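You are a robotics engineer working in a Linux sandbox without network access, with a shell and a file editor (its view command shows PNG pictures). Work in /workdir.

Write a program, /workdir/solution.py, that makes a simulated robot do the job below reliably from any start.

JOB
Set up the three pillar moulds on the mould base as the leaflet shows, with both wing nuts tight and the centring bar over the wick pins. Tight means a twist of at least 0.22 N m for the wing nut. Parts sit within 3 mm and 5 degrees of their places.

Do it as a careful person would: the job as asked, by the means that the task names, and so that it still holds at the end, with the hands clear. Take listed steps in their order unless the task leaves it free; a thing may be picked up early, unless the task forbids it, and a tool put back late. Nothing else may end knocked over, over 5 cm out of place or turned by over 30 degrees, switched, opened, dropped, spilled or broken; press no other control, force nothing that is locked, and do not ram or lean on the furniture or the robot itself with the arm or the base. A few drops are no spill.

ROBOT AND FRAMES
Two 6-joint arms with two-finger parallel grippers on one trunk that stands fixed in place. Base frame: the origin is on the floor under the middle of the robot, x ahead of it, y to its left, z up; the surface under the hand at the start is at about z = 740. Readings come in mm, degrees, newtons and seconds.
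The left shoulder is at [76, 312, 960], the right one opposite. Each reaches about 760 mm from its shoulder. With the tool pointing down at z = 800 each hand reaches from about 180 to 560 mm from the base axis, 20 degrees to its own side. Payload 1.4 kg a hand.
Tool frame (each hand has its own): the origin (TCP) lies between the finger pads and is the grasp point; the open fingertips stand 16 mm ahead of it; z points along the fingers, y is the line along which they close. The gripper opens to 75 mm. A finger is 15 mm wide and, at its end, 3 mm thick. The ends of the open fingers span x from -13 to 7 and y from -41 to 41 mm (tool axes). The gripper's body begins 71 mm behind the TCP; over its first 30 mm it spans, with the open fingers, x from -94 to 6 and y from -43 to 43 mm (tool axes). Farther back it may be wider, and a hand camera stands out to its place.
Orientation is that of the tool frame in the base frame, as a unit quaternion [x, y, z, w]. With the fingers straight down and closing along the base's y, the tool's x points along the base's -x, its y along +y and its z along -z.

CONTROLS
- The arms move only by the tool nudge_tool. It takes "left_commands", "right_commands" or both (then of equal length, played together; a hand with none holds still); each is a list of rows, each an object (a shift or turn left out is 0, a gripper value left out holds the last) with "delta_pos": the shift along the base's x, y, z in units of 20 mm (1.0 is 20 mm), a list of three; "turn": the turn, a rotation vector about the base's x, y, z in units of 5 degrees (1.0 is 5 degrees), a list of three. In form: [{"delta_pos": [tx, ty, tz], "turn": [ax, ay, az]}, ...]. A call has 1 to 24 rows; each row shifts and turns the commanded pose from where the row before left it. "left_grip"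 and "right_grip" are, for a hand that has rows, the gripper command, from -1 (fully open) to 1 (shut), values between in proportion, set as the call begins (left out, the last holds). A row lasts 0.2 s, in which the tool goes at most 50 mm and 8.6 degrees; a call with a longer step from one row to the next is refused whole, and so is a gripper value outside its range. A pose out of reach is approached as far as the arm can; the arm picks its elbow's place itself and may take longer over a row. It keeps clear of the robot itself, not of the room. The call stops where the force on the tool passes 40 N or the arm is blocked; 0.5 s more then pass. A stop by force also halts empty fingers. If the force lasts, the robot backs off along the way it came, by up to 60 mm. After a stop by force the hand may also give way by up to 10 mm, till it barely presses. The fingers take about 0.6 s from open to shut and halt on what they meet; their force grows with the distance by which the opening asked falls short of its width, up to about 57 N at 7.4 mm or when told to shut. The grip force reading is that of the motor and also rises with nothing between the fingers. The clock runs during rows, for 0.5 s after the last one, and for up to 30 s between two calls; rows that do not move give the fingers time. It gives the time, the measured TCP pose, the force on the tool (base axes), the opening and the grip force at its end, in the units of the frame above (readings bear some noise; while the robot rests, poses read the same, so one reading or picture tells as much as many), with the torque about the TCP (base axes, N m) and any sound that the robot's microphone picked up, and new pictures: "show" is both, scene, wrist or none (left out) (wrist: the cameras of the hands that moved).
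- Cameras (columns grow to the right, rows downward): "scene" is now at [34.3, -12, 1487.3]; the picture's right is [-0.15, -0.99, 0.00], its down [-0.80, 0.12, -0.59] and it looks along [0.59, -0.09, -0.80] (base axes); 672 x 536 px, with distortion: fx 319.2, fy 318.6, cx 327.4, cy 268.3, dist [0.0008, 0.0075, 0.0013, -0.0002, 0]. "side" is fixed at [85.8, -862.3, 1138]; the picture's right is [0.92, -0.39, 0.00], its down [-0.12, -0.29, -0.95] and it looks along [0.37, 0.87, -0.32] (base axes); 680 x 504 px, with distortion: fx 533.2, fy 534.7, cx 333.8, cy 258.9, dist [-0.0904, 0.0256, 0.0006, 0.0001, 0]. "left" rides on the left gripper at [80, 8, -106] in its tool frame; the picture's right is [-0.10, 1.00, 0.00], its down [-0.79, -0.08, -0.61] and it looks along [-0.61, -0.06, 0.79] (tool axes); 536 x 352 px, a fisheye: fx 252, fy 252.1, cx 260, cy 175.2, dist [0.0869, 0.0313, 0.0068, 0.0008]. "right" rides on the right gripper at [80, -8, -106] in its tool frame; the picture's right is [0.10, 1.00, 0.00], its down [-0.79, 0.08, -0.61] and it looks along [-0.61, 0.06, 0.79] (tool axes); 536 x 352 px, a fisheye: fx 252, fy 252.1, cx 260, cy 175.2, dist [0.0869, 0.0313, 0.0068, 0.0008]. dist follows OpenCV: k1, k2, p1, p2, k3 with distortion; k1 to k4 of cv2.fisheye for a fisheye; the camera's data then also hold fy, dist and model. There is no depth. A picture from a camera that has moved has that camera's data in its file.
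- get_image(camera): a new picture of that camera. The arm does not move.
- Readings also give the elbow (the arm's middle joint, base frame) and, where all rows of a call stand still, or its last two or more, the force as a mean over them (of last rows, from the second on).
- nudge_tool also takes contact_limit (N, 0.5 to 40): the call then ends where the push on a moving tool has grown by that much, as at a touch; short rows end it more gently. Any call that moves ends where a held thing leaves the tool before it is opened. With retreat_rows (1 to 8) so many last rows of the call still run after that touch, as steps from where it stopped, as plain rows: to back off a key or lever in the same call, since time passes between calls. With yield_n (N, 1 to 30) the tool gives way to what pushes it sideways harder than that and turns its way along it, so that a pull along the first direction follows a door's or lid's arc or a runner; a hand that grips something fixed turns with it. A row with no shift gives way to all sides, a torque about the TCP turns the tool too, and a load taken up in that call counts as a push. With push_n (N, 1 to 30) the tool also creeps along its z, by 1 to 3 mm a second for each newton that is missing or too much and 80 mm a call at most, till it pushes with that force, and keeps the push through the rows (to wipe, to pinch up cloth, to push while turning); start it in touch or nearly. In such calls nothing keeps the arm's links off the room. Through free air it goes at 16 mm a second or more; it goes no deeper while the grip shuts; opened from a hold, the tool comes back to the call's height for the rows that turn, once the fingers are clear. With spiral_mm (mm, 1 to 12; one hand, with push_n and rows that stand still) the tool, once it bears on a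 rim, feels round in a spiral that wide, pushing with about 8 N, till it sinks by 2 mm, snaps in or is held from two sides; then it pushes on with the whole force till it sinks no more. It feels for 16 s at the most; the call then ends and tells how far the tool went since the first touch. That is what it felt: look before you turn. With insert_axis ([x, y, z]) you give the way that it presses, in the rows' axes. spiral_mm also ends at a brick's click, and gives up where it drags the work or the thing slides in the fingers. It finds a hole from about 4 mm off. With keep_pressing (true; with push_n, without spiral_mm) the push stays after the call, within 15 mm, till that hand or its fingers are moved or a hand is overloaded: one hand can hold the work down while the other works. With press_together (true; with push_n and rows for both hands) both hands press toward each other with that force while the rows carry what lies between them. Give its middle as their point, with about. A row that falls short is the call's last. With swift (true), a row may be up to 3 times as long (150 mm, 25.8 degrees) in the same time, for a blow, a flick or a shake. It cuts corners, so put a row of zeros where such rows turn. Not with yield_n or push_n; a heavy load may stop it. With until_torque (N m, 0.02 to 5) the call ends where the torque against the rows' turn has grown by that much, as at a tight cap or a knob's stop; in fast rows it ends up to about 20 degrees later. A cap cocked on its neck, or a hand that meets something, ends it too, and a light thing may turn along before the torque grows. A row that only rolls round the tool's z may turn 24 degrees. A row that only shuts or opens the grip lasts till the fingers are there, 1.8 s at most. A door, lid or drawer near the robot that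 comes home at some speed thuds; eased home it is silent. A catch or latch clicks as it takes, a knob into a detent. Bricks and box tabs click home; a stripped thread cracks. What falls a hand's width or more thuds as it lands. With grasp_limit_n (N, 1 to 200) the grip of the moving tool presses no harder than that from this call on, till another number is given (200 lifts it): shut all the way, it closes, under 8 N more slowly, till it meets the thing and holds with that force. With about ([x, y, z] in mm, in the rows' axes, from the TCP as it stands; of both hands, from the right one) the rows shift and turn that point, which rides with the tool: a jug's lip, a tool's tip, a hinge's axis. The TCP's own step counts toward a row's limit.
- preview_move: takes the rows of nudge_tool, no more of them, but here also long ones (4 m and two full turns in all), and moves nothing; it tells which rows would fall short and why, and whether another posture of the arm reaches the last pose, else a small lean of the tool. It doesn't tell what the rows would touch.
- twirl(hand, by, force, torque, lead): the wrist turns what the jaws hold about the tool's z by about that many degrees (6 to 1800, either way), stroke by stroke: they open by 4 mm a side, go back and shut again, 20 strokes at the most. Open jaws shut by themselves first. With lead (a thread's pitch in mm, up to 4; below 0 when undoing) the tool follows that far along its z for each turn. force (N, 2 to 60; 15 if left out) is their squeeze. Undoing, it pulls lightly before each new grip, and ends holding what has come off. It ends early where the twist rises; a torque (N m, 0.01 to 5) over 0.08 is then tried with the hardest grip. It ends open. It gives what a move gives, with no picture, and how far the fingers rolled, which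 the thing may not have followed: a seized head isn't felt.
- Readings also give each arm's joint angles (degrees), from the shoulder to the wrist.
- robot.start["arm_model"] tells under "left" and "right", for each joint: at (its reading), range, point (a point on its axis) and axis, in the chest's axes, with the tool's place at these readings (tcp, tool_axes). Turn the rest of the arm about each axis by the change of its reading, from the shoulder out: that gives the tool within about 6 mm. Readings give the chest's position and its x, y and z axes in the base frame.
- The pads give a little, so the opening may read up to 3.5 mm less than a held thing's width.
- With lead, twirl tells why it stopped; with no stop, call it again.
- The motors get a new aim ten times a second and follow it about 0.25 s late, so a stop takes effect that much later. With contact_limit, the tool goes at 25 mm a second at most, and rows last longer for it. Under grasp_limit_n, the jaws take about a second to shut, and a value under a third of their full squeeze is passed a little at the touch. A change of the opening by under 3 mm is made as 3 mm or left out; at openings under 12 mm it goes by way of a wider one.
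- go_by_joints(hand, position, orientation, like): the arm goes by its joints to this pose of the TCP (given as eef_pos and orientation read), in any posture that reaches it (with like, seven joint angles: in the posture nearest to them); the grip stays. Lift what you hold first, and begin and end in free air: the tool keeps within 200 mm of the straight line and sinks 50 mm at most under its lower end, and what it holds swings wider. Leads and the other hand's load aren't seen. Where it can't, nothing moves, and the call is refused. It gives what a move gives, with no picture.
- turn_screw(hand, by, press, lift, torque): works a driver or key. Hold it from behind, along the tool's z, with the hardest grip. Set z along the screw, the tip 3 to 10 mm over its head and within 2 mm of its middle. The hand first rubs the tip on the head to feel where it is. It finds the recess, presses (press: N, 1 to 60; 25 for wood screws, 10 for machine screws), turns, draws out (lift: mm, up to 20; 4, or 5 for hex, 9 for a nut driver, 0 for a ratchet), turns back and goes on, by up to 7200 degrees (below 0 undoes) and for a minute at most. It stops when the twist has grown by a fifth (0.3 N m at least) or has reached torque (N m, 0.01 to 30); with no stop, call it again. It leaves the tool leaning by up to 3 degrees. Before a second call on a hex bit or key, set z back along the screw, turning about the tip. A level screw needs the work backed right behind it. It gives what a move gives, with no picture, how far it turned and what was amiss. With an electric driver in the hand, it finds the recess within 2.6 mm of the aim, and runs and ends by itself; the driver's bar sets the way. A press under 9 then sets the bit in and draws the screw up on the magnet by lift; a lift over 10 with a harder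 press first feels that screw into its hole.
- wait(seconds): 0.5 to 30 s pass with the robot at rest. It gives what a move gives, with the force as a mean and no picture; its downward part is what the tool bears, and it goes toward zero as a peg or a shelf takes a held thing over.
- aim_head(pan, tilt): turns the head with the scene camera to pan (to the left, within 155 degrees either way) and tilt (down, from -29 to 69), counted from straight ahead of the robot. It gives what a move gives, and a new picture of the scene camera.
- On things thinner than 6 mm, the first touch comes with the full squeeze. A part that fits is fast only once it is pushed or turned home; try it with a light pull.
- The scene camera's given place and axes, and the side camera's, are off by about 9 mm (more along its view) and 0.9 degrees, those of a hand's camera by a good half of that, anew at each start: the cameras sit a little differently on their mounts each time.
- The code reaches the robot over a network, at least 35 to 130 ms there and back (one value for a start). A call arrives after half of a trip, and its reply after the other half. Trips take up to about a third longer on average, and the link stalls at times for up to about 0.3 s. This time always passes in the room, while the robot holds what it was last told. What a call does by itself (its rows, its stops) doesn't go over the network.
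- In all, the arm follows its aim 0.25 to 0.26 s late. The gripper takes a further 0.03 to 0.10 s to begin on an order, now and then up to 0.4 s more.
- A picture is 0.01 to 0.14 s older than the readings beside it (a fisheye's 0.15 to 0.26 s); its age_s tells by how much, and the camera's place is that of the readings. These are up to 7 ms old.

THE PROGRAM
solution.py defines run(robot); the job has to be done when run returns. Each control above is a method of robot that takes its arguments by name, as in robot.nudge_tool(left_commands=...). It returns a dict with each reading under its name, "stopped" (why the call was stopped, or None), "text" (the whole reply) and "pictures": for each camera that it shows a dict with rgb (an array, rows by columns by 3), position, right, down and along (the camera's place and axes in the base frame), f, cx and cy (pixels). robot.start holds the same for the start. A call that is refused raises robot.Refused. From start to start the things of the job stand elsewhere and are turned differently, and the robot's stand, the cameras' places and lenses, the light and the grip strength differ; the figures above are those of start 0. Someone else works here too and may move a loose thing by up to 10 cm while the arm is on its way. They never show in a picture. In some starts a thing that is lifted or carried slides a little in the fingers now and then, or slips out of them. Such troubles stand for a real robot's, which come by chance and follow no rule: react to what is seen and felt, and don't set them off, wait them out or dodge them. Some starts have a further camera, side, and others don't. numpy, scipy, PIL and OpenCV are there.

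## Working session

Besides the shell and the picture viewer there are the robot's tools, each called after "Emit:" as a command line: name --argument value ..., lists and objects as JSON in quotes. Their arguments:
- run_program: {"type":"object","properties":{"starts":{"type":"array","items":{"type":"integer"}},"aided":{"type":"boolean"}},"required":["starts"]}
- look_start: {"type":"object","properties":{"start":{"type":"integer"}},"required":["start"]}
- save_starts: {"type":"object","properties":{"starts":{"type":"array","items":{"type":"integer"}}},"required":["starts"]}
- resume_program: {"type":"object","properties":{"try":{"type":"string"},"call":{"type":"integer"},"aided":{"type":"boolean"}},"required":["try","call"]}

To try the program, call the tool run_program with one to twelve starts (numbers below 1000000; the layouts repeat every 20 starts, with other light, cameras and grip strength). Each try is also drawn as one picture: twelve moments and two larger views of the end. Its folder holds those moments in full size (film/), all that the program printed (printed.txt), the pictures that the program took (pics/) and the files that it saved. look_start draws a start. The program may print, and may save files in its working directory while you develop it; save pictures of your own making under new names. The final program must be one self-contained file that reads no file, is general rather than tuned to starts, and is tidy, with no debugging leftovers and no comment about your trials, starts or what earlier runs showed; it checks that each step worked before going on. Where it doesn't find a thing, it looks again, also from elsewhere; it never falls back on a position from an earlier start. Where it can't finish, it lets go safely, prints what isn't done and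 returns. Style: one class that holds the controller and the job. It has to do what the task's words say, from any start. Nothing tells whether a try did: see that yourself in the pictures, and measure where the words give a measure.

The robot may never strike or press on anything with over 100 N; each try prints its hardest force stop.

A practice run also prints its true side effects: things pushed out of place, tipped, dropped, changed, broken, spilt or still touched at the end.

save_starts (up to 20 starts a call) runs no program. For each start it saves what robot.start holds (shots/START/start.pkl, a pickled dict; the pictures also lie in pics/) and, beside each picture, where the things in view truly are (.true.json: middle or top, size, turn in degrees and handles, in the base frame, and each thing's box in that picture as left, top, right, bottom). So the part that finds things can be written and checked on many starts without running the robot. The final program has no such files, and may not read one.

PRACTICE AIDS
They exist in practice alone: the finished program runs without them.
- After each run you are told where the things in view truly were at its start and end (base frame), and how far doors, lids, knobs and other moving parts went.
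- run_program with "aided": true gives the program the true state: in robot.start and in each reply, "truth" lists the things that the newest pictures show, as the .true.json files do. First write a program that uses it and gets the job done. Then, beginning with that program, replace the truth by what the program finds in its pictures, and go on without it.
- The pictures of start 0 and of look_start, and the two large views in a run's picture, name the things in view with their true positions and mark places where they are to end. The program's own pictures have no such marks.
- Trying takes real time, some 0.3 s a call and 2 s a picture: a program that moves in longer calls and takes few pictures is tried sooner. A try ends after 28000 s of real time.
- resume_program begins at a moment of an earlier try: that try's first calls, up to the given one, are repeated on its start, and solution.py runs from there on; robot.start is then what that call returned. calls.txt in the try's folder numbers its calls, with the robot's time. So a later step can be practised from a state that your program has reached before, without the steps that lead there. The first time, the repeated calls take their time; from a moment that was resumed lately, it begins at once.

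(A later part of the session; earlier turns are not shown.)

```bash
cd /workdir; cat all.py; cat devtail.py; cat tp.py; sed -n 1,183p src/shapes.py
```

```text
def script(m):
    m.run()
import pickle, base64, time as _time, traceback
np.set_printoptions(precision=1, suppress=True, linewidth=200)
LOG, FITS, PICS, BEAR, CALLS, SNAPS = [], [], [], [], [], []
_fit = fit
def fit(views, shape, T, doubt, others=(), reaches=(5, 3, 2, 2), prior=None, **k):
    k['reaches'] = reaches
    if prior is not None: k['prior'] = prior
    f = _fit(views, shape, T, doubt, others, **k)
    m = Dev.me
    name = next((t.name for t in m.things if t.shape is shape), 'tip')
    FITS.append(dict(name=name, views=[(getattr(v,'n',-1), getattr(v,'side',''), v.T) for v in views], free=[np.packbits(v.free) for v in views] if len(views)<3 else None, T0=k.get('prior', T), T1=T, T=f.T, score=f.score, seen=f.seen, doubt=doubt, k=k,
                     others=[(next((t.name for t in m.things if t.shape is s), '?'), at) for s, at in others]))
    if np.ravel(doubt)[0] != 20: LOG.append(f"   fit#{len(FITS)-1} {name} pic{[getattr(v,'n',-1) for v in views]} score {f.score:.2f} seen {f.seen:.0f} d {gap(f.T, k.get('prior', T))}")
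    return f
class Spy:
    def __init__(s, robot): s.r, s.start, s.Refused, s.n, s.last = robot, robot.start, robot.Refused, 0, None
    def __getattr__(s, name):
        def f(**k):
            r = getattr(s.r, name)(**k); s.n += 1; s.last = r
            if name != 'get_image': CALLS.append((s.n, name, k, {a: b for a, b in r.items() if a not in ('pictures', 'truth')}))
            side = k.get('hand') or k.get('camera') or ('left' if 'left_commands' in k else 'right')
            if name != 'get_image' and side in ('left', 'right'):
                LOG.append(f"{s.n} {r['time']} {name[:5]} {side[0]} n{len(k.get(side+'_commands',[]))} { {a:b for a,b in k.items() if 'commands' not in a} or ''} {np.array(r[side+'_eef_pos'])} F{np.array(r[side+'_force'])} o{r[side+'_opening']} {r['stopped'] or ''}"
                           + ''.join(' | ' + l for l in r['text'].split('\n') if not l.startswith(('time','left_','right_','chest','head pan','left joints','right joints'))))
            return r
        return f
def truth_pose(t, h):
    R = turn(Z * t['yaw'])
    if t['tilt'] > 45 and 'tube' in t['name']: R = R @ turn((X if t['tilt'] > 80 else -Y) * t['tilt'])
    return frame(t['centre'], R) @ frame(-Z * h / 2)
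def tilt_of(T): return int(np.degrees(np.arccos(np.clip(T[2, 2], -1, 1))).round())
class Dev(Moulds):
    def __init__(self, robot):
        Dev.me = self; self.truth = []; super().__init__(Spy(robot))
    def note(self, *a): LOG.append('>> ' + ' '.join(str(x) for x in a))
    def tr(self, p, L=None):
        c = middle_of(p, p.T) if p.T is not None else np.zeros(3); L = [t for t in L or self.truth or [] if t['name'].replace('mould ', '') in p.name]
        return L and (lambda t: (t['centre'], t['yaw'], t['tilt']))(min(L, key=lambda t: np.linalg.norm(t['centre'] - c)))
    def est(self, p): return None if p.T is None else (middle_of(p, p.T).round().tolist(), int(angle(Z, X, p.T[:3, 0])), tilt_of(p.T))
    def snap(self, arm):
        v = super().snap(arm); v.n, v.side = self.robot.n, arm.side; PICS.append(v.n); SNAPS.append(dict(n=v.n, side=arm.side, T=v.T, q=arm.q, play=arm.play, read=reading(self.now, arm.side), opening=self.now[arm.side + '_opening'], truth=self.robot.last.get('truth')))
        self.truth = self.robot.last.get('truth'); return v
    def look(self, arm, at, *a):
        was = [t.T for t in self.landmarks]; v = super().look(arm, at, *a)
        for t, T in zip(self.landmarks, was):
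            if t.T is not T: self.note('MOVED', t.name, gap(t.T, T), [(x['centre'], x['yaw']) for x in self.truth or [] if x['name'].endswith(t.name)])
        return v
    def survey(self, afresh):
        n = len(SNAPS); self.note('SURVEY', afresh, [p.name for p in self.parts if p.T is None]); super().survey(afresh)
        L = [t for s in SNAPS[n:] for t in s['truth'] or []]
        for p in self.parts:
            if not p.seated: self.note('  found', p.name, self.est(p), self.tr(p, L))
    def inspect(self, p):
        try: super().inspect(p)
        finally: self.note('INSPECT', p.name, self.est(p), self.tr(p))
    def check_hold(self, arm, v):
        super().check_hold(arm, v); self.note('HOLD', gap(arm.held.T, arm.held.first), self.est(arm.held.part), self.tr(arm.held.part))
    def plan(self, part):
        m = super().plan(part); self.note('PLAN', part.name, m.arm.side, 'cost %.1f' % m.cost, 'final', m.final, 'grasp', next((i for i, g in enumerate(part.grasps) if g is m.grasp), f'rough{m.grasp.width}/{m.grasp.pad[2]:.0f}'), m.start[:3, 3], m.end[:3, 3], 'tilts', 180 - tilt_of(m.start @ m.grasp.T), 180 - tilt_of(m.end @ m.grasp.T), tilt_of(m.end)); return m
    def miss(self, label, arm, T): self.note(label, gap(self.pose(arm) @ arm.held.T, T), self.now[arm.side + '_force'])
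    def hover(self, arm, T, h): super().hover(arm, T, h); self.miss('hover', arm, T)
    def lower(self, arm, T, *a): super().lower(arm, T, *a); self.miss('lower', arm, T)
    def press(self, arm, T, *a): super().press(arm, T, *a); self.miss('press', arm, T)
    def push_home(self, arm, T):
        r = super().push_home(arm, T); self.miss(f'PUSH {r}', arm, T); self.note('  is', self.tr(arm.held.part)); return r
    def thread(self, arm, T):
        r = super().thread(arm, T); self.miss(f'THREAD {r}', arm, T); return r
    def seat(self, arm, T):
        p = arm.held.part
        try: super().seat(arm, T)
        finally: self.note('SEAT', p.name, p.seated, self.est(p), self.tr(p))
    def stroke(self, nut):
        r = super().stroke(nut); self.note('STROKE', r, self.est(nut), self.tr(nut)); return r
    def tips(self, views):
        r = super().tips(views); b = next((t for t in self.truth or [] if t['name'] == 'mould base'), None); L = [t for t in self.truth or [] if t['name'] == 'wick pin']
        true = b and sorted((put(inv(frame(b['centre'], turn(Z * b['yaw']))), t['centre'])[:2].round(1).tolist(), t['tilt']) for t in L)[::-1]
        self.note('TIPS', *put(inv(self.base.T), r) - [[x, 0, 131] for x in (60, 0, -60)], 'true mid', true); return r
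    def line(self, arm, T, step=8., **k):
        r = super().line(arm, T, step, **k)
        if arm.held and arm.held.part is self.bar and step == 3: self.note('  bar', gap(self.pose(arm) @ arm.held.T, T @ arm.held.T), self.now[arm.side + '_force'], self.rel(self.bar))
        return r
    def slip_on(self, arm, T):
        r = super().slip_on(arm, T); self.miss(f'SLIP {r}', arm, T); self.note('  is', self.rel(self.bar)); return r
    def rel(self, p):
        b = next((t for t in self.robot.last.get('truth') or self.truth or [] if t['name'] == 'mould base'), None); t = self.tr(p, self.robot.last.get('truth'))
        return b and t and (put(inv(frame([*b['centre'][:2], 740], turn(Z * b['yaw']))), t[0]), t[1] - b['yaw'], t[2])
    def seat_bar(self, arm, T):
        try: super().seat_bar(arm, T)
        finally: self.note('SEAT bar', self.bar.seated, self.bar.T is not None and gap(inv(self.base.T) @ self.bar.T, self.bar.home), self.rel(self.bar))
    def persist(self, part, step, done):
        if done(): return
        def wrapped(p):
            try: step(p)
            except Setback as e: self.note('SETBACK', p.name, e, 'call', self.robot.n); raise
        super().persist(part, wrapped, done); self.mark(part.name)
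    def state(self):
        return pickle.dumps(dict(n=self.robot.n, errors=self.errors, changed=self.changed, slots=self.slots, things=[{k: v for k, v in vars(t).items() if k in ('T', 'seated', 'tight')} for t in self.things],
                                 arms=[{k: v for k, v in vars(a).items() if k not in ('marks', 'sights', 'held', 'view')} for a in self.arms]))
    def restore(self, s):
        self.robot.n, self.errors, self.changed = s['n'], s['errors'], s['changed']
        self.slots = s.get('slots', self.slots)
        for t, d in zip(self.things, s['things']): vars(t).update(d)
        for a, d in zip(self.arms, s['arms']): vars(a).update(d)
    def mark(self, label):
        self.call('wait', seconds=.5); LOG.append(f'== MARK {label} call {self.robot.n} t {self.now["time"]}'); open(f'state{self.robot.n}.pkl', 'wb').write(self.state()); open('log.txt', 'w').write('\n'.join(LOG) + '\n')
    def get_ready(self):
        if not STATES: super().get_ready(); self.mark('calibrated')
def run(robot):
    t0 = _time.time()
    if STATES:
        robot.start = {**pickle.loads(base64.b64decode(STATES['start'])), **{k: v for k, v in robot.start.items() if k != 'pictures'}}
        for p in robot.start['pictures'].values(): p['rgb'] = np.full((352, 536, 3), 100, np.uint8)
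    open('start.pkl', 'wb').write(pickle.dumps({**robot.start, 'truth': None, 'pictures': {c: {k: v for k, v in p.items() if k != 'rgb'} for c, p in robot.start['pictures'].items()}}))
    m = Dev(robot)
    if STATES: m.restore(pickle.loads(base64.b64decode(STATES['state'])))
    try:
        script(m)
    except Exception:
        print(traceback.format_exc()[-500:])
    open('log.txt', 'w').write('\n'.join(LOG) + '\n'); pickle.dump(FITS, open('fits.pkl', 'wb')); pickle.dump(CALLS, open('calls.pkl', 'wb')); pickle.dump(SNAPS, open('snaps.pkl', 'wb')); pickle.dump(PICS, open('picnums.pkl', 'wb'))
    print('calls', m.robot.n, 'real', round(_time.time() - t0), 'cpu', round(_time.process_time()))
import glob,re,numpy as np
np.set_printoptions(precision=1,suppress=True,linewidth=200)
for d in sorted(glob.glob('runs/04[568]_start*/log.txt')):
    L=open(d).read().split('\n')
    for i,l in enumerate(L):
        if l.startswith('>> TIPS'):
            a,b=l.split('true mid'); est=np.array(re.findall(r'-?\d+\.\d*',a),float).reshape(3,3)
            try: tr=np.array([t[0] for t in eval(b)]); tr=(tr-[[60,0],[0,0],[-60,0]])*2
            except Exception: continue
            sc=[(x.split('score ')[1].split()[0],x.split('seen ')[1].split()[0]) for x in L[i-3:i]]
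            res=next(x for x in L[i:]+['>> SLIP ?'] if x.startswith('>> SLIP')).split()[2]
            print(d[5:-8],res,'err',np.linalg.norm(est[:,:2]-tr,axis=1),'lean',np.linalg.norm(est[:,:2],axis=1),'z',est[:,2],' '.join(a+'/'+b for a,b in sc))
from kin import *
#--
# The things

TABLE, BOARD = 740., 749.  # heights of their tops
SIZES = {'large': (60, 28.5), 'medium': (0, 24.5), 'small': (-60, 20.5)}  # place along the base, the seal's radius
HOLES = np.array([x * X for x, _ in SIZES.values()])
POST, PITCH = 106., 1.25  # the posts' places along the base, and their thread
DECK, FLOOR, SEAL_FLOOR, PIN_FOOT, SHOULDER, STUD = 20., 18.5, 22.5, 5., 101.8, 116.  # heights over the base's foot
ROUND = frames(np.zeros(3), spin(Z, np.arange(0, 360, 15)))
PIN_TIP = [rod(2, -22, 0, pitch=1.5)]


def block(xs, ys, zs):
    return [np.mean(xs), np.mean(ys), np.mean(zs), np.ptp(xs) / 2, np.ptp(ys) / 2, np.ptp(zs) / 2, 0]


def drum(r, z0, z1, x=0.):
    return [x, 0, (z0 + z1) / 2, r, r, (z1 - z0) / 2, 1]


def make_thing(kind, shape, blocks, **more):
    """A thing with its shape for the cameras, its blocks to keep clear of, and its pose T once that is known.

    looks: how it may show on the table (lean, height, tint, turns); sure: the score from which it counts as found.
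    Parts also have home, their place on the base; same, the motions that leave them alike; grasps and pinches;
    force, of the grip; give, how far they may shift in it; rise and mouth, the heights over home at which they are
    clear of all and at which they begin to go in; push and shake, with which they are pressed home."""
    usual = dict(kind=kind, name=kind, shape=shape, blocks=np.array(blocks, float), slope=np.eye(3), T=None,
                 footprint=None, sure=.6, leans=[0], grasps=[], pinches=[], flat=False, push=4, shake=3,
                 give=[1.2, .3, 1.2, .7, 1.5, .7], seated=False, tried=[], phantoms=[])
    return Bag(**{**usual, **more})


def grasp(at, tilt, width, yaw=0., pad=(-2, 0, 5), cost=0.):
    """A way to hold a part: the pads' point lies at a point of the part, the tool leans about its closing line."""
    R = pointing(yaw, tilt)
    return Bag(T=frame(at - R @ pad, R), pad=np.array(pad, float), width=width, gape=16, touch=False, rough=False,
               twist=frame(), cost=cost + ((tilt - 8) / 25) ** 2)


def tip_grasp(at, tilt, width, yaw=0., cost=0., middle=False):
    """A grasp with the very tips, whose lowest corner comes down to the point's height."""
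    x = np.interp(tilt, [-40, 0, 40], [-7, -2.5, 3] if middle else [-6.5, -1, 5.5])
    lift = max((6.5 - x) * np.sin(np.radians(tilt)), (-7.6 - x) * np.sin(np.radians(tilt)))
    return grasp(at + Z * lift, tilt, width, yaw, (x, 0, 16), cost)


def corners(part):
    return np.concatenate([s.points for s in part.shape if s.sign > 0])


def middle_of(part, T):
    return put(T, Z * np.ptp(corners(part)[:, 2]) / 2)


def resting(part, R):
    """The pose of a part that rests on the origin, turned by R."""
    T = frame(R=R)
    points = put(T, corners(part))
    return frame(-np.r_[(points.min(0) + points.max(0))[:2] / 2, points[:, 2].min()]) @ T


def screwed(axis, degrees):
    """The motions of a nut that is screwed down by these angles on an upright stud through a point."""
    degrees = np.asarray(degrees, float)
    R = spin(Z, -degrees)
    return frames(axis - R @ axis - np.multiply.outer(degrees / 360 * PITCH, Z), R)


def make_base():
    shape = [box((-120, 120), (-41.8, 41.8), (0, DECK))]
    blocks = [block((-120, 120), (-42, 42), (0, DECK))]
    for x, r in SIZES.values():
        shape += [rod(r + 1.1, 16.75, DECK, x, sign=-1, style=None),
                  rod(r + 1.1, 18.74, 18.75, x, sign=0, style='line'),
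                  rod(2.3, 6, 16.75, x, sign=-1, style='top')]
    for x in (-POST, POST):
        shape += [rod(8.75, DECK, SHOULDER, x), rod(3.8, SHOULDER, 113.5, x)]
        blocks += [drum(9, DECK, SHOULDER, x), drum(4, SHOULDER, STUD, x)]
    return make_thing('base', shape, blocks, looks=[(0, 14, 'grey', range(0, 180, 4))])


def make_board(name, *ledges):
    sides = [((-130, 130), (-110, 110), (0, 9)), *ledges]
    return make_thing('board', [box(*s, pitch=6) for s in sides], [block(xs, ys, (0, zs[1])) for xs, ys, zs in sides],
                      name=name, looks=[(0, 5, 'wood', range(-15, 16, 3))])


def make_leaflet():
    sheet = [(x + t, y, z) for x, z in ((0, 0), (147, 258)) for t in (0, 2) for y in (-210, 210)]
    return make_thing('leaflet', [solid(sheet, pitch=8, style='limb')], [block((-6, 200), (-215, 215), (-10, 305))],
                      slope=turn(29.7 * Y), footprint=[(x, y) for x in (0, 60) for y in (-212, 212)],
                      looks=[(0, -4, 'grey', range(-24, 25, 3))])


def make_tray():
    shape = [box((-152, 152), (-104, 104), (0, 48), pitch=8)]
    return make_thing('tray', shape, [block((-160, 160), (-112, 112), (0, 58))],
                      footprint=ring(1, 0)[:, :2] * [130, 90], looks=[(0, 30, 'red', [0])], sure=.45)


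def make_seal(size):
    x, r = SIZES[size]
    shape = [rod(r, 0, 13, tint='red'), rod(2.4, 0, 4, sign=-1, style=None), rod(r - 3.2, 4, 13, sign=-1, style=None)]
    grasps = [tip_grasp(np.array([0, side * (r - 1.6), 6.]), tilt, 3, middle=True)
              for side in (-1, 1) for tilt in (-24, -12, 0, 12, 24, 36, 46)]
    return make_thing('seal', shape, [drum(r, 0, 13)], name=size + ' seal', home=frame([x, 0, FLOOR]), same=ROUND,
                      grasps=grasps, pinches=[([(0, 0, 6)] * 2, Y, 2 * r)], force=20, give=[2.5, .4, 1.2, 2, 2, .5],
                      rise=7, mouth=1.5, looks=[(0, 13, 'red', [0])])


def make_pin(size):
    grasps = [grasp(Z * z, tilt, 4, cost=(z - 70) / 8) for tilt in range(6, 67, 10) for z in (70, 85, 100)]
    grasps += [grasp(Z * 120, tilt, 4, pad=(-2, 0, 10), cost=20) for tilt in range(0, 61, 15)]
    lying = frame(R=turn(Y * 90))
    for tilt in (-45, -33, -22, 0):
        g = tip_grasp(put(lying, Z * 85) - 2 * Z, tilt, 4, 180, cost=16)
        g.T, g.touch = inv(lying) @ g.T, True
        grasps.append(g)
    return make_thing('pin', [rod(2, 0, 126)], [drum(2, 0, 126)], name=size + ' wick pin',
                      home=frame([SIZES[size][0], 0, PIN_FOOT]),
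                      same=np.r_[ROUND, ROUND @ frame(Z * 126, turn(X * 180))],
                      grasps=grasps, pinches=[([Z * 30, Z * 96], Y, 4)], flat=True, force=200,
                      rise=31, mouth=17.5, push=22, leans=[0, 90], looks=[(90, 2, 'grey', range(0, 180, 3))])


def make_tube(size):
    x, r = SIZES[size]
    shape = [rod(r - 3.55, 0, 80, style='limb'), rod(r - 5.05, 0, 80, sign=-1)]
    grasps = [grasp(Z * 67, tilt, 2 * r - 8) for tilt in range(-48, 85, 12)]
    looks = [(0, 84, 'shade', [0]), (90, r - 6, 'grey', range(0, 180, 10)), (50, 35, 'grey', range(0, 360, 20))]
    return make_thing('tube', shape, [drum(r - 4, 0, 77)], name=size + ' tube', home=frame([x, 0, SEAL_FLOOR]),
                      same=np.r_[ROUND, ROUND @ frame(Z * 80, turn(X * 180))],
                      grasps=grasps, pinches=[([Z * 8, Z * 72], Y, 2 * r - 8)], force=15,
                      rise=122, mouth=9, shake=5, leans=[0, 90], looks=looks)


def make_plate():
    shape = [box((-118, 118), (-28, 28), (0, 6))]
    shape += [rod(r - 6.5, 0, 6, x, sign=-1) for x, r in SIZES.values()]
    shape += [rod(4.5, 0, 6, x, sign=-1) for x in (-POST, POST)]
    grasps = [tip_grasp(np.array([x, 0, -4.]), tilt, 56, yaw, cost=12 + (x / 25) ** 2)
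              for x in (-25, 0, 25) for tilt in (-15, 0, 15, 30) for yaw in (0, 180)]
    grasps += [tip_grasp(np.array([27.85, 0, 0]), tilt, 23, yaw, middle=True)
               for tilt in (-12, 0, 12, 24) for yaw in (90, 270)]
    return make_thing('plate', shape, [block((-118, 118), (-28, 28), (0, 6))], name='clamp plate',
                      home=frame(Z * SHOULDER), same=np.array([np.eye(4), frame(Z * 6, turn(X * 180))]),
                      grasps=grasps, pinches=[([(-100, 0, 3), (100, 0, 3)], Y, 56)], flat=True, force=40,
                      rise=42, mouth=14, shake=5, looks=[(0, 18, 'blue', range(0, 180, 3))])


def make_nut(x):
    wing = [(7.35, .2), (14.5, 5.2), (19.3, 12), (18.7, 18.6), (12.7, 19.8), (7.8, 17.3), (5.3, 9.6)]
    shape = [solid(np.r_[ring(7.35, .1, n=24), ring(6, 10, n=24)], tint='brass', pitch=1.5)]
    shape += [solid([(side * a, y, z) for a, z in wing for y in (-1.4, 1.4)], tint='brass', pitch=1.5)
              for side in (-1, 1)]
    grasps = [tip_grasp(Z * 7., tilt, 39, 90) for tilt in (-12, 0, 15, 27, 38, 48, 56)]
    grasps += [tip_grasp(Z * 3., tilt, 14, cost=8, middle=True) for tilt in (0, 15, 27, 38, 48)]
    for side in (-1, 1):
        rest = frame(R=turn(X * 116 * side))
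        for tilt in (-35, -30, -15, 0, 15, 30, 42, 47):
            g = tip_grasp(put(rest, Z * 15) - 3 * Z, tilt, 39, 90)
            g.T, g.touch, g.cost = inv(rest) @ g.T, True, g.cost / 3
            grasps.append(g)
    pinches = [([Z * 13, Z * 16], X, 39), ([Z * 8] * 2, Z, 19), ([Z * 4] * 2, Y, 14)]
    return make_thing('nut', shape, [drum(7.5, 0, 10), block((-19.7, 19.7), (-1.5, 1.5), (3, 20))], name='wing nut',
                      home=frame([x, 0, STUD]), same=ROUND[::12], grasps=grasps, pinches=pinches, flat=True, force=25,
                      rise=12, mouth=1, tight=False, leans=[0, 116],
                      footprint=ring(12, 0)[:, :2], sure=.35, looks=[(0, 8, 'gold', [0])])


def make_bar():
    shape = [box((-76, 76), (-8, 8), (0, 12), pitch=2)]
    for x, _ in SIZES.values():
        shape += [rod(2.4, 9.4, 12, x, r1=4.5, sign=-1, style='top'), rod(2.4, 0, 9.4, x, sign=-1, style=None)]
    grasps = [tip_grasp(np.array([x, 0, 2.5]), tilt, 16, cost=(x / 40) ** 2)
              for x in (-30, 0, 30) for tilt in (-15, 0, 15, 30, 42)]
    return make_thing('bar', shape, [block((-76, 76), (-8, 8), (0, 12))], name='centring bar',
                      home=frame(Z * (SHOULDER + 6)), same=ROUND[::12],
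                      grasps=grasps, pinches=[([(-68, 0, 6), (68, 0, 6)], Y, 16)], force=200,
                      give=[1.5, .3, 1.2, .7, 5, .7], rise=36,
                      looks=[(0, z, 'wood', range(0, 180, 3)) for z in (10, 24)])
```

```bash
cd /workdir; python tp.py | cut -c1-170; sed -n '2072,$p' runs/048_start214/log.txt | grep -E "^>> (SLIP|  is|SEAT|lower|hover|SETBACK|PLAN|TIPS)|centring bar pic\[[0-9]+, " | cut -c1-170
```

```text
045_start1 True err [0.6 1.2 1.1] lean [0.8 5.2 3.9] z [-0.1 -2.  -0.1] 0.56/147 0.67/126 0.73/27
045_start14 True err [0.8 1.1 1.2] lean [0.8 1.1 5.8] z [-0.3  0.6 -0. ] 0.58/127 0.52/161 0.49/159
045_start18 False err [1.  0.8 3.5] lean [1.2 0.8 1.3] z [ 0.4 -1.8  0.1] 0.56/162 0.64/139 0.60/48
045_start18 True err [1.  1.5 2.3] lean [1.5 1.9 1.9] z [ 0.5 -1.6  0.5] 0.62/162 0.62/139 0.73/22
045_start4 False err [2.  1.7 3. ] lean [2.3 4.2 1. ] z [-1.5 -2.1 -2. ] 0.69/61 0.63/135 0.52/155
045_start4 False err [3.6 2.8 3.1] lean [4.5 3.1 1.1] z [ 0.2 -1.8 -2.2] 0.73/35 0.61/134 0.56/153
045_start4 False err [3.5 2.7 2.8] lean [0.6 3.1 0.8] z [ 0.3 -1.6 -2.3] 0.67/63 0.61/134 0.57/154
045_start4 True err [2.9 2.3 3.1] lean [3.4 2.3 1.1] z [-1.6 -1.5 -1.3] 0.60/74 0.60/136 0.49/153
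045_start8 True err [0.9 0.9 2.7] lean [2.4 5.4 4.9] z [ 0.2 -1.9  0. ] 0.48/150 0.59/130 0.67/40
046_start103 False err [3.2 1.3 0.5] lean [3.5 5.6 6.8] z [ 0.8  0.4 -0.1] 0.50/169 0.53/170 0.71/127
046_start103 True err [3.2 1.7 1.2] lean [3.5 4.5 0.5] z [ 0.4  0.4 -0.1] 0.46/191 0.52/169 0.64/130
046_start105 True err [1.2 1.1 1.3] lean [0.4 1.1 0.7] z [0.3 0.9 0.4] 0.50/149 0.55/131 0.77/64
046_start107 True err [0.  1.  1.3] lean [5.2 7.2 5.1] z [-0.1  0.3 -0.7] 0.43/155 0.47/135 0.72/100
046_start110 False err [2.  2.8 1.2] lean [3.3 7.5 2.6] z [-1.1 -1.3 -0.9] 0.46/157 0.53/135 0.70/113
046_start110 False err [ 0.7  1.7 10.1] lean [ 0.9  7.1 13.1] z [-0.   0.7  0.4] 0.54/148 0.46/134 0.64/55
046_start110 False err [2.5 1.9 1.6] lean [3.8 7.4 7.7] z [ 0.1 -0.2 -0.8] 0.50/157 0.45/135 0.75/64
046_start110 True err [0.9 1.3 2.1] lean [0.8 7.1 6.6] z [-0.2  0.5 -0.4] 0.54/147 0.48/133 0.68/57
046_start111 True err [3.5 2.  1.4] lean [4.6 2.  2.7] z [-0.7 -2.1 -1. ] 0.52/158 0.53/142 0.62/122
046_start112 False err [2.3 2.3 1.8] lean [4.5 6.4 0.9] z [-1.  -1.6  0.9] 0.63/128 0.56/163 0.50/179
046_start112 False err [3.7 2.7 1.9] lean [6.8 6.3 0.9] z [0.2 0.6 0.4] 0.62/131 0.46/167 0.46/181
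046_start112 True err [2.8 1.6 1.8] lean [2.6 1.6 0.9] z [-1.5  0.9  0.4] 0.56/128 0.52/162 0.43/170
046_start13 True err [1.7 5.1 1.9] lean [2.2 7.5 1.1] z [-1.5  0.3  0.8] 0.54/115 0.37/134 0.39/146
046_start16 True err [2.3 1.6 0.2] lean [1.5 2.9 5.7] z [-0.2  0.5 -0.8] 0.68/122 0.53/155 0.41/195
046_start17 True err [1.1 1.7 1.3] lean [1.8 1.7 4.2] z [0.1 0.6 0.2] 0.60/125 0.53/157 0.51/186
046_start2 True err [1. 1. 1.] lean [1.2 3.7 6.1] z [-0.1  1.1 -1. ] 0.40/146 0.55/128 0.65/71
046_start6 True err [2.8 1.2 1.7] lean [4.7 3.1 1.9] z [ 0.4  0.4 -1.2] 0.49/99 0.38/159 0.39/205
048_start214 False err [26.4  0.5  0.6] lean [20.6  4.3  6.4] z [-0.4 -2.4  0.3] 0.43/84 0.60/130 0.49/149
048_start214 True err [22.1  1.8  0.7] lean [19.7  5.4  6.2] z [ 0.3 -1.9 -2.5] 0.23/58 0.60/127 0.54/144
048_start214 True err [1.8 0.4 1. ] lean [8.1 4.5 1. ] z [0.1 0.1 0.8] 0.68/57 0.61/141 0.49/180
048_start218 True err [1.3 0.8 2.2] lean [0.3 1.2 1.7] z [-0.7 -1.8 -0.1] 0.50/154 0.61/131 0.74/45
   fit#1297 centring bar pic[1109, 1112] score 0.79 seen 1276 d [ 0.7  1.7 -3.5  5.6 -0.8 -0.2]
   fit#1298 centring bar pic[1109, 1112] score 0.74 seen 1229 d [ 0.8  1.8 -3.4  5.3 -0.5 -0.4]
   fit#1299 centring bar pic[1109, 1112] score 0.79 seen 1269 d [ 0.6  1.   0.2 -0.3  0.3 -0.3]
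   fit#1300 centring bar pic[1109, 1112] score 0.79 seen 1269 d [ 0.6  1.   0.2 -0.3  0.3 -0.3]
   fit#1301 centring bar pic[1109, 1112] score 0.29 seen 956 d [-0.7  1.2 -1.6 -1.8  0.9 -0.6]
   fit#1302 centring bar pic[1109, 1112] score 0.36 seen 997 d [ 0.3  0.9 -4.4 -0.8  1.  -0.6]
   fit#1303 centring bar pic[1109, 1112] score 0.39 seen 1039 d [ 0.8  0.8 -5.3 -0.5  0.8 -0.5]
   fit#1304 centring bar pic[1109, 1112] score 0.40 seen 1076 d [ 1.9  2.6 -2.8 -0.8  1.3 -0.7]
   fit#1305 centring bar pic[1109, 1112] score 0.43 seen 1091 d [-0.   0.9 -3.2 -0.7  1.4 -0.7]
   fit#1306 centring bar pic[1109, 1112] score 0.48 seen 1097 d [ 1.3  0.3 -5.9  1.1 -1.1  0.5]
   fit#1307 centring bar pic[1109, 1112] score 0.50 seen 1134 d [ 1.9  1.  -4.9  0.4 -0.1  0.1]
   fit#1308 centring bar pic[1109, 1112] score 0.56 seen 1150 d [ 1.1  0.6 -4.2  0.6 -0.4  0.2]
   fit#1309 centring bar pic[1109, 1112] score 0.54 seen 1167 d [ 0.2 -0.3 -4.6  0.5 -0.2  0.2]
   fit#1310 centring bar pic[1109, 1112] score 0.55 seen 1185 d [ 1.  -0.  -4.7  0.5 -0.3  0.2]
   fit#1311 centring bar pic[1109, 1112] score 0.57 seen 1203 d [ 1.4  0.2 -4.3  0.7 -0.6  0.4]
   fit#1312 centring bar pic[1109, 1112] score 0.58 seen 1240 d [ 1.1  0.1 -3.9  0.7 -0.5  0.3]
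   fit#1313 centring bar pic[1109, 1112] score 0.59 seen 1286 d [ 1.   0.1 -3.2  0.8 -0.8  0.5]
   fit#1314 centring bar pic[1109, 1112] score 0.61 seen 1307 d [ 1.5  0.5 -2.7  1.2 -1.4  0.7]
   fit#1315 centring bar pic[1109, 1112] score 0.62 seen 1274 d [ 0.5 -0.2 -2.5  0.4 -0.3  0.2]
   fit#1316 centring bar pic[1109, 1112] score 0.62 seen 1291 d [ 1.4  0.5 -1.8  0.1  0.1 -0. ]
   fit#1317 centring bar pic[1109, 1112] score 0.65 seen 1237 d [ 1.6  0.6 -1.6 -0.5  0.9 -0.4]
   fit#1318 centring bar pic[1109, 1112] score 0.67 seen 1201 d [ 0.3 -0.3 -0.3  0.1  0.1  0. ]
   fit#1319 centring bar pic[1109, 1112] score 0.65 seen 1175 d [ 1.3  0.2 -0.   0.5 -0.2  0.2]
   fit#1320 centring bar pic[1109, 1112] score 0.63 seen 1143 d [-0.5 -1.   0.2  0.1  0.4 -0. ]
   fit#1321 centring bar pic[1109, 1112] score 0.60 seen 1123 d [-0.3 -1.   0.5  0.3  0.2  0.1]
   fit#1322 centring bar pic[1109, 1112] score 0.58 seen 1104 d [ 0.3 -0.6  1.   0.5 -0.2  0.3]
   fit#1323 centring bar pic[1109, 1112] score 0.56 seen 1108 d [-0.1 -0.8  1.8  0.6 -0.5  0.4]
   fit#1324 centring bar pic[1109, 1112] score 0.54 seen 1077 d [-0.3 -1.   2.   0.4 -0.3  0.3]
   fit#1325 centring bar pic[1109, 1112] score 0.54 seen 1064 d [-0.7 -1.2  2.6 -0.   0.1  0.1]
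   fit#1326 centring bar pic[1109, 1112] score 0.51 seen 974 d [ 0.1 -1.7  0.9 -0.1  0.2  0. ]
   fit#1327 centring bar pic[1109, 1112] score 0.51 seen 967 d [-1.4 -2.   2.6 -0.2  0.4 -0. ]
   fit#1328 centring bar pic[1109, 1112] score 0.47 seen 837 d [ 0.4 -2.7 -0.7 -1.5  1.  -0.5]
   fit#1329 centring bar pic[1109, 1112] score 0.44 seen 836 d [ 1.3 -1.2  1.2 -0.6  0.1  0.1]
   fit#1330 centring bar pic[1109, 1112] score 0.40 seen 884 d [-1.2 -2.1  3.2  0.2 -0.9  0.7]
   fit#1331 centring bar pic[1109, 1112] score 0.34 seen 855 d [-0.1 -0.7  3.4 -0.   0.5  0.7]
   fit#1332 centring bar pic[1109, 1112] score 0.24 seen 812 d [-0.6 -0.1  1.2 -4.8 -5.4 -0.6]
   fit#1333 centring bar pic[1109, 1112] score 0.25 seen 753 d [-1.3 -0.4  1.7 -4.5 -2.  -1.5]
   fit#1334 centring bar pic[1109, 1112] score 0.59 seen 1223 d [-0.3 -0.1 -0.9  0.8  0.3 -1.5]
>> PLAN centring bar right cost 4.8 final True grasp 2 [ 368.  -526.6  745.5] [ 399.9 -113.4  848.5] tilts 19 15 0
>> TIPS [-20.    5.   -0.4] [-1.8  3.9 -2.4] [ 2.8 -5.8  0.3] true mid [([62.8, -0.7], 3), ([-1.0, 1.7], 2), ([-58.5, -2.6], 3)]
>> SLIP False [-3.4  5.6 22.1  3.   5.   0.2] [-0.6, 2.9, 3.1]
>>   is (array([ -7.3,   2.7, 138. ]), 180.0, 7)
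>> TIPS [-10.3 -16.8   0.3] [ 4.   3.7 -1.9] [ 2.5 -5.7 -2.5] true mid [([62.8, -0.7], 4), ([1.7, 1.0], 3), ([-58.5, -2.6], 3)]
>> hover [-1.1 -0.7  2.6 -0.1  0.3  0.1] [-0.5, -0.3, -0.3]
>> lower [-0.3 -0.5 -1.1 -0.   0.  -0.3] [-1.0, -0.3, 5.1]
>> SLIP True [-0.7 -1.6  0.2 -0.   0.4 -0.4] [1.0, -0.4, 0.4]
>>   is (array([ -1.2,  -1.9, 116. ]), 179.0, 0)
   fit#1409 centring bar pic[1171, 1174] score 0.86 seen 1059 d [-1.2 -1.8  0.4  1.6 -0.9 -1.4]
   fit#1410 centring bar pic[1171, 1174] score 0.87 seen 1060 d [-1.2 -1.8  0.4  1.6 -0.9 -1.4]
   fit#1411 centring bar pic[1171, 1174] score 0.85 seen 1055 d [-1.2 -2.   0.1  0.1 -0.1 -1.4]
   fit#1412 centring bar pic[1171, 1174] score 0.85 seen 1055 d [-1.2 -2.   0.1  0.1 -0.1 -1.4]
>> hover [-1.2 -1.2  1.4 -0.3  0.3 -0. ] [0.5, -0.5, -0.4]
>> lower [-1.1 -1.1 -0.5 -0.  -0.   0.1] [-4.1, -2.6, 5.3]
   fit#1425 centring bar pic[1197, 1200] score 0.79 seen 1039 d [-1.4 -1.9  0.2  1.4 -0.8 -0.9]
   fit#1426 centring bar pic[1197, 1200] score 0.79 seen 1039 d [-1.4 -1.9  0.2  1.4 -0.8 -0.9]
   fit#1427 centring bar pic[1197, 1200] score 0.78 seen 1032 d [-1.4 -2.1  0.   0.1 -0.1 -0.9]
   fit#1428 centring bar pic[1197, 1200] score 0.78 seen 1032 d [-1.4 -2.1  0.   0.1 -0.1 -0.9]
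>> hover [-0.4 -0.9  3.1 -0.1  0.2 -0. ] [1.0, 0.5, -0.8]
>> lower [-0.7 -0.7 -1.1 -0.1  0.3 -0. ] [0.4, -0.2, 3.5]
   fit#1441 centring bar pic[1222, 1225] score 0.79 seen 1020 d [-0.5 -2.3  0.1  1.3 -0.7 -1. ]
   fit#1442 centring bar pic[1222, 1225] score 0.79 seen 1020 d [-0.5 -2.3  0.1  1.3 -0.7 -1. ]
   fit#1443 centring bar pic[1222, 1225] score 0.78 seen 1019 d [-0.5 -2.5  0.   0.1 -0.  -1. ]
   fit#1444 centring bar pic[1222, 1225] score 0.78 seen 1019 d [-0.6 -2.5  0.   0.1 -0.  -1. ]
>> hover [-0.6 -0.9  2.6 -0.3  0.2  0.1] [0.8, -0.7, -0.3]
>> lower [-1.5  0.3 -0.6  0.   0.  -0. ] [-0.7, 0.3, 6.6]
   fit#1457 centring bar pic[1248, 1251] score 0.82 seen 1036 d [-1.4 -2.2  0.3  0.7 -0.6 -1.2]
   fit#1458 centring bar pic[1248, 1251] score 0.82 seen 1036 d [-1.4 -2.2  0.3  0.7 -0.6 -1.2]
   fit#1459 centring bar pic[1248, 1251] score 0.81 seen 1034 d [-1.4 -2.3  0.1  0.  -0.1 -1.2]
   fit#1460 centring bar pic[1248, 1251] score 0.81 seen 1034 d [-1.4 -2.3  0.1  0.  -0.1 -1.2]
>> hover [-0.9 -0.8  2.4 -0.2  0.2 -0.1] [2.0, 1.2, 0.5]
>> lower [-0.5 -0.8 -0.4 -0.1  0.1 -0.1] [0.6, -1.1, 7.4]
   fit#1473 centring bar pic[1274, 1277] score 0.87 seen 1111 d [-0.3 -2.3  0.3  1.3 -0.7 -1.3]
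   fit#1474 centring bar pic[1274, 1277] score 0.87 seen 1113 d [-0.3 -2.3  0.3  1.3 -0.7 -1.3]
   fit#1475 centring bar pic[1274, 1277] score 0.86 seen 1109 d [-0.3 -2.5  0.1  0.1 -0.1 -1.3]
   fit#1476 centring bar pic[1274, 1277] score 0.85 seen 1109 d [-0.3 -2.5  0.1  0.1 -0.1 -1.3]
>> hover [-0.2 -0.4  3.  -0.1 -0.  -0. ] [-0.5, -0.7, -1.0]
>> lower [-0.9 -0.  -0.5 -0.1  0.1 -0.1] [0.0, -1.2, 4.0]
>> SEAT bar False [ 1.  -2.3  0.1  0.2  0.  -1.3] (array([ -1.7,  -1. , 115. ]), 179.0, 0)
>> SETBACK centring bar it does not sit in its place call 1294
>> lower [-0.1  0.4  0.4  0.3 -0.3  0.2] [-0.3, 0.8, 3.6]
   fit#1490 centring bar pic[1307, 1310] score 0.83 seen 863 d [ 0.  -0.1 -0.1  1.  -0.8 -0.1]
   fit#1491 centring bar pic[1307, 1310] score 0.83 seen 863 d [ 0.  -0.1 -0.1  1.  -0.8 -0.1]
   fit#1492 centring bar pic[1307, 1310] score 0.83 seen 869 d [-0.  -0.1 -0.7  0.7 -0.4 -0.1]
   fit#1493 centring bar pic[1307, 1310] score 0.83 seen 870 d [-0.  -0.1 -0.7  0.7 -0.4 -0.1]
   fit#1494 centring bar pic[1307, 1310] score 0.39 seen 781 d [-0.2 -0.9  1.   0.   0.8  0.3]
   fit#1495 centring bar pic[1307, 1310] score 0.39 seen 739 d [-0.5 -0.5  0.5 -0.1  0.9  0.5]
   fit#1496 centring bar pic[1307, 1310] score 0.43 seen 662 d [ 0.8 -0.2 -0.7 -0.2  0.2  0.1]
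   fit#1497 centring bar pic[1307, 1310] score 0.45 seen 829 d [-1.4  0.2  0.5  0.4  1.   0.8]
   fit#1498 centring bar pic[1307, 1310] score 0.50 seen 818 d [-0.3  0.1 -0.2 -0.2  0.  -0.1]
   fit#1499 centring bar pic[1307, 1310] score 0.51 seen 863 d [-0.1 -1.   0.9  0.1  0.6  0.4]
   fit#1500 centring bar pic[1307, 1310] score 0.53 seen 867 d [-1.1  0.3  0.1 -0.   0.3  0.2]
   fit#1501 centring bar pic[1307, 1310] score 0.66 seen 770 d [ 1.8 -1.2 -0.1 -0.2  0.1 -0.1]
   fit#1502 centring bar pic[1307, 1310] score 0.64 seen 710 d [-2.9  1.8 -0.3 -0.4  0.1 -0.1]
   fit#1503 centring bar pic[1307, 1310] score 0.61 seen 891 d [ 0.1 -0.1  0.   0.1  0.2  0.1]
   fit#1504 centring bar pic[1307, 1310] score 0.60 seen 914 d [-0.3 -0.8  0.9  0.1  0.2  0.1]
   fit#1505 centring bar pic[1307, 1310] score 0.60 seen 877 d [ 0.2 -0.2  0.1  0.3  0.1  0.2]
   fit#1506 centring bar pic[1307, 1310] score 0.63 seen 932 d [-1.6  0.5  0.5  0.2  0.1  0.2]
   fit#1507 centring bar pic[1307, 1310] score 0.63 seen 804 d [ 0.1  0.3 -0.4  0.2  0.3  0.3]
   fit#1508 centring bar pic[1307, 1310] score 0.64 seen 983 d [-0.2  0.3 -0.1  0.1  0.1  0.1]
   fit#1509 centring bar pic[1307, 1310] score 0.64 seen 1000 d [ 0.1 -0.6  0.6  0.1  0.2  0.1]
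   fit#1510 centring bar pic[1307, 1310] score 0.65 seen 1002 d [-3.2  0.3  1.6 -0.4 -0.3 -0.4]
   fit#1511 centring bar pic[1307, 1310] score 0.67 seen 963 d [ 1.1 -1.   0.4  0.1 -0.2 -0.1]
   fit#1512 centring bar pic[1307, 1310] score 0.62 seen 837 d [ 0.2  0.1 -0.1  0.1  0.1  0. ]
   fit#1513 centring bar pic[1307, 1310] score 0.64 seen 830 d [-1.   1.  -0.1  0.4  0.1  0.2]
   fit#1514 centring bar pic[1307, 1310] score 0.61 seen 844 d [-0.6  0.3  0.2 -0.  -0.5 -0.4]
   fit#1515 centring bar pic[1307, 1310] score 0.61 seen 889 d [-0.9  0.6  0.3  0.4  0.   0.1]
   fit#1516 centring bar pic[1307, 1310] score 0.60 seen 737 d [ 0.4  0.3 -0.4  0.3 -0.1 -0.1]
   fit#1517 centring bar pic[1307, 1310] score 0.56 seen 859 d [-0.  -0.7  0.9  0.  -0.6 -0.6]
   fit#1518 centring bar pic[1307, 1310] score 0.55 seen 785 d [-0.5  0.4  0.1  0.3 -0.3 -0.2]
   fit#1519 centring bar pic[1307, 1310] score 0.59 seen 701 d [ 2.2 -0.5 -0.5  0.7  0.5  0.7]
   fit#1520 centring bar pic[1307, 1310] score 0.58 seen 721 d [-2.5  2.4 -0.6  0.6  0.4  0.5]
   fit#1521 centring bar pic[1307, 1310] score 0.47 seen 718 d [ 1.5 -0.4 -0.4  0.6  0.5  0.3]
   fit#1522 centring bar pic[1307, 1310] score 0.45 seen 782 d [-1.6  1.   0.3  0.1 -0.7 -0.5]
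   fit#1523 centring bar pic[1307, 1310] score 0.46 seen 823 d [-2.8  1.1  0.6 -0.   0.1 -0.3]
   fit#1524 centring bar pic[1307, 1310] score 0.39 seen 765 d [ 0.2 -0.4  0.4  0.  -1.3 -1.3]
   fit#1525 centring bar pic[1307, 1310] score 0.39 seen 752 d [-1.4  1.1  0.3  0.5 -0.4 -0.1]
   fit#1526 centring bar pic[1307, 1310] score 0.39 seen 784 d [ 0.2 -0.1  0.4  0.2 -0.5 -0.3]
   fit#1527 centring bar pic[1307, 1310] score 0.83 seen 956 d [-0.1 -0.1 -0.1  0.2 -0.3  0.1]
>> PLAN centring bar left cost 5.5 final True grasp 3 [ 399.6 -116.6  848.4] [ 399.9 -113.4  848.5] tilts 30 30 0
>> TIPS [2.3 7.8 0.1] [-0.2 -4.5  0.1] [ 0.9 -0.4  0.8] true mid [([60.3, 3.6], 4), ([0.1, -2.2], 2), ([-60.0, -0.0], 0)]
>> hover [-0.5  0.1  2.8  0.1 -0.3 -0. ] [2.0, -1.9, -1.0]
>> lower [-0.1 -1.2 -1.  -0.5  0.  -0.2] [1.5, -2.3, 4.8]
>> SLIP True [-1.  -0.8 -0.2 -0.3  0.3 -0.2] [0.8, -1.0, 0.1]
>>   is (array([ -1.7,  -1. , 115. ]), 179.0, 0)
   fit#1589 centring bar pic[1353, 1356] score 0.88 seen 1063 d [-0.7 -0.7  0.3  1.5 -0.8 -0.4]
   fit#1590 centring bar pic[1353, 1356] score 0.88 seen 1063 d [-0.7 -0.7  0.3  1.5 -0.8 -0.4]
   fit#1591 centring bar pic[1353, 1356] score 0.86 seen 1061 d [-0.7 -0.9  0.1  0.1 -0.1 -0.4]
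   fit#1592 centring bar pic[1353, 1356] score 0.86 seen 1061 d [-0.7 -0.9  0.1  0.1 -0.1 -0.4]
>> SEAT bar True [-0.2 -1.1  0.1  0.2  0.  -0.4] (array([ -1.7,  -1. , 115. ]), 179.0, 0)
```

```bash
cd /workdir; for f in runs/0[2-4]*/printed.txt; do s=$(grep -h -E "slipped|turned in" $f | tr '\n' ';'); [ -n "$s" ] && echo "$f: $s"; done | cut -c1-200; ls -d runs/0[2-4]* | wc -l; grep -n "def slide" -A32 src/vis.py; grep -n "def moved" -B12 -A8 src/vis.py; cat replay.py | head -30; cat fv.py
```

```text
runs/032_start3/printed.txt: wing nut: it slipped out of the fingers;
runs/036_start10/printed.txt: medium tube: it slipped out of the fingers;centring bar: it slipped out of the fingers;
runs/036_start3/printed.txt: large tube: it slipped out of the fingers;medium tube: it slipped out of the fingers;clamp plate: it slipped out of the fingers;
runs/036_start5/printed.txt: clamp plate: it slipped out of the fingers;
runs/040_start16/printed.txt: small seal: it slipped out of the fingers;
runs/040_start17/printed.txt: wing nut: it slipped out of the fingers;
runs/040_start6/printed.txt: medium wick pin: it slipped out of the fingers;
runs/044_start15/printed.txt: small tube: it slipped out of the fingers;
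runs/044_start19/printed.txt: wing nut: it slipped out of the fingers;wing nut: it has turned in the fingers;
runs/045_start16/printed.txt: wing nut: it has turned in the fingers;wing nut: it slipped out of the fingers;
runs/045_start17/printed.txt: wing nut: it slipped out of the fingers;
runs/045_start2/printed.txt: wing nut: it slipped out of the fingers;
runs/046_start17/printed.txt: wing nut: it slipped out of the fingers;
runs/047_start209/printed.txt: wing nut: it slipped out of the fingers;
runs/047_start218/printed.txt: medium tube: it slipped out of the fingers;centring bar: it slipped out of the fingers;
106
347:def slide(views, shape, T, reach, others=(), mates=(), turns=(0,), level=False):
348-    """The pose that the views bear out best within reach pixels, across the line of sight or on the level."""
349-    outlines = [outline(v, shape, T, others, mates) for v in views]
350-    P = np.concatenate([o.P for o in outlines])
351-    if len(P) < 6:
352-        return T
353-    middle, last = put(T, P).mean(0), views[-1]
354-    axis = Z if level else unit(middle - last.T[:3, 3])
355-    across = unit(np.cross(axis, X if level else last.T[:3, 1]))
356-    a, b, spins = spread(*[np.arange(-reach, reach + .1, 1.5)] * 2, turns)
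357-    R = spin(axis, spins)
358-    shifts = (np.outer(a, across) + np.outer(b, np.cross(axis, across))) * norm(middle - last.T[:3, 3]) / last.f[0]
359-    poses, votes = frames(middle + shifts - R @ middle, R) @ T, 0
360-    stride = 1 + len(P) // 400
361-    for v, o in zip(views, outlines):
362-        if len(o.P):
363-            if not hasattr(v, 'grain'):
364-                v.grain = cv2.GaussianBlur(grain(v.channels[..., :3]) * v.free[..., None], (0, 0), 1.2)
365-            doubled = np.c_[o.normal[:, 0] ** 2 - o.normal[:, 1] ** 2, 2 * o.normal.prod(1)] * o.span[:, None]
366-            points = np.insert(o.P, 3, 1, axis=1)[::stride].astype(np.float32)
367-            batches = np.array_split((inv(v.T) @ poses)[:, :3].swapaxes(1, 2).astype(np.float32), 1 + len(poses) // 400)
368-            grains = (sample(v.grain, lens(v, points @ B)).reshape(len(B), -1) for B in batches)
369-            votes = votes + np.concatenate([g @ doubled[::stride].ravel() for g in grains])
370-    return poses[np.argmax(votes * (1 - .15 * (a * a + b * b) / reach ** 2))]
47-    return T
48-
49-
50-def inv(T):
51-    return frame(-T[:3, 3] @ T[:3, :3], T[:3, :3].T)
52-
53-
54-def put(T, P):
55-    """The points P of the frame T in outer axes."""
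56-    return np.asarray(P, float) @ T[:3, :3].T + T[:3, 3]
57-
58-
59:def moved(T, d):
60-    """T shifted by d[:3] and turned by d[3:] about its own origin, in outer axes."""
61-    return frame(T[:3, 3] + d[:3], turn(d[3:]) @ T[:3, :3])
62-
63-
64-def gap(A, B):
65-    """The d with moved(B, d) == A."""
66-    return np.concatenate([(A - B)[..., :3, 3], turn_of(A[..., :3, :3] @ B[..., :3, :3].swapaxes(-1, -2))], -1)
67-
# replay.py RUN: feeds a recorded dev run to the present dev build and compares the calls
import sys,glob,os,pickle,json,time
import numpy as np, cv2
import solution as S
d=os.path.abspath('runs/'+sys.argv[1])
C={c[0]:c for c in pickle.load(open(d+'/calls.pkl','rb'))}
num=lambda f:int(os.path.basename(f).split('_')[0])
fs=sorted((f for f in glob.glob(d+'/pics/*.png') if num(f)),key=num)
def pic(f):
    p=json.load(open(f[:-3]+'json')); p['rgb']=cv2.imread(f)[...,::-1].copy(); return p
def flat(k):
    return np.array([x for a in sorted(k) for x in (np.ravel([r.get('delta_pos',[0]*3)+r.get('turn',[0]*3) for r in k[a]]) if 'commands' in a else [k[a]] if not isinstance(k[a],str) else [])],float)
class R:
    class Refused(Exception): pass
    def __init__(s):
        s.start=pickle.load(open(d+'/start.pkl','rb')); s.n=0; s.worst=0; s.last=None
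        for c,p in s.start['pictures'].items(): p['rgb']=cv2.imread(f'{d}/pics/000_{c}.png')[...,::-1].copy()
    def __getattr__(s,name):
        def f(**k):
            s.n+=1
            if name=='get_image':
                assert s.n not in C,(s.n,'extra picture')
                return dict(pictures={k['camera']:pic(fs.pop(0))},truth=[])
            n,nm,kk,r=C[s.n]
            a,b=flat(k),flat(kk)
            s.worst+=abs(a).sum()
            if nm!=name: print('DIFFERS at',s.n,nm,name,'sum',s.worst,flush=True); os._exit(0)
            return dict(r,pictures={'scene':pic(fs.pop(0))} if name=='aim_head' else {})
        return f
os.makedirs('tmp/replay'+sys.argv[1],exist_ok=True); os.chdir('tmp/replay'+sys.argv[1])
# fv.py run cols size fitindex... [w=whole picture] : overlays of logged fits (green = fitted, yellow = prior)
import sys,glob,re,os; sys.path.insert(0,'src'); from dev import *
import importlib.util
def load_run(run, src=None):
    spec=importlib.util.spec_from_file_location('S',src or f'runs/{run}/solution.py'); S=importlib.util.module_from_spec(spec); spec.loader.exec_module(S)
    F=pickle.load(open(f'runs/{run}/fits.pkl','rb')); st=pickle.load(open(f'runs/{run}/start.pkl','rb'))
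    calls=[int(l.split()[0]) for l in open(f'runs/{run}/calls.txt') if l.strip().endswith('get_image') or 'get_image' in l]
    fs=sorted((f for f in glob.glob(f'runs/{run}/pics/*.png') if not os.path.basename(f).startswith('000') and 'scene' not in f and 'side' not in f),key=lambda f:int(os.path.basename(f).split('_')[0]))
    files=dict(zip(calls[::-1],fs[::-1]))
    if os.path.exists(f'runs/{run}/picnums.pkl'): files=dict(zip(pickle.load(open(f'runs/{run}/picnums.pkl','rb'))[::-1],fs[::-1]))
    for p in st['pictures'].values(): p['rgb']=np.full((352,536,3),100,np.uint8)
    m=S.Moulds(Bag(start=st)); S.Dev.me=m
    def view(n,side,T):
        v=S.make_view({**st['pictures'][side],'rgb':cv2.imread(files[n])[...,::-1].copy()}); v.T=T; return v
    return S,m,F,view
if __name__=='__main__':
    S,m,F,view=load_run(sys.argv[1]); shape=lambda n:S.PIN_TIP if n=='tip' else next(t.shape for t in m.things if t.name==n); ims=[]
    for a in sys.argv[4:]:
        f=F[int(a.rstrip('wpn'))]
        for j,(n,side,T) in enumerate(f['views']):
            v=view(n,side,T); v.free=np.unpackbits(f['free'][j]).reshape(v.free.shape) if 'free' in f else v.free; ot=[(shape(k),at) for k,at in f['others'] if k!='?']
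            it=[(shape(f['name']),f['T'],ot)]+([(shape(f['name']),f['T0'],ot)] if 'p' in a else [])
            if 'n' in a:
                uv=outline(v,*it[0]).uv; ims.append(draw(v,[],crop=[*((uv.min(0)+uv.max(0))/2),max(np.ptp(uv,axis=0))/2+12],size=int(sys.argv[3]),text=a))
            else: ims.append(draw(v,it,crop=None if 'w' in a else True,size=int(sys.argv[3]),s=int(sys.argv[3])/536,text=f"{a} {f['score']:.2f}"))
    grid(ims,int(sys.argv[2]))
```

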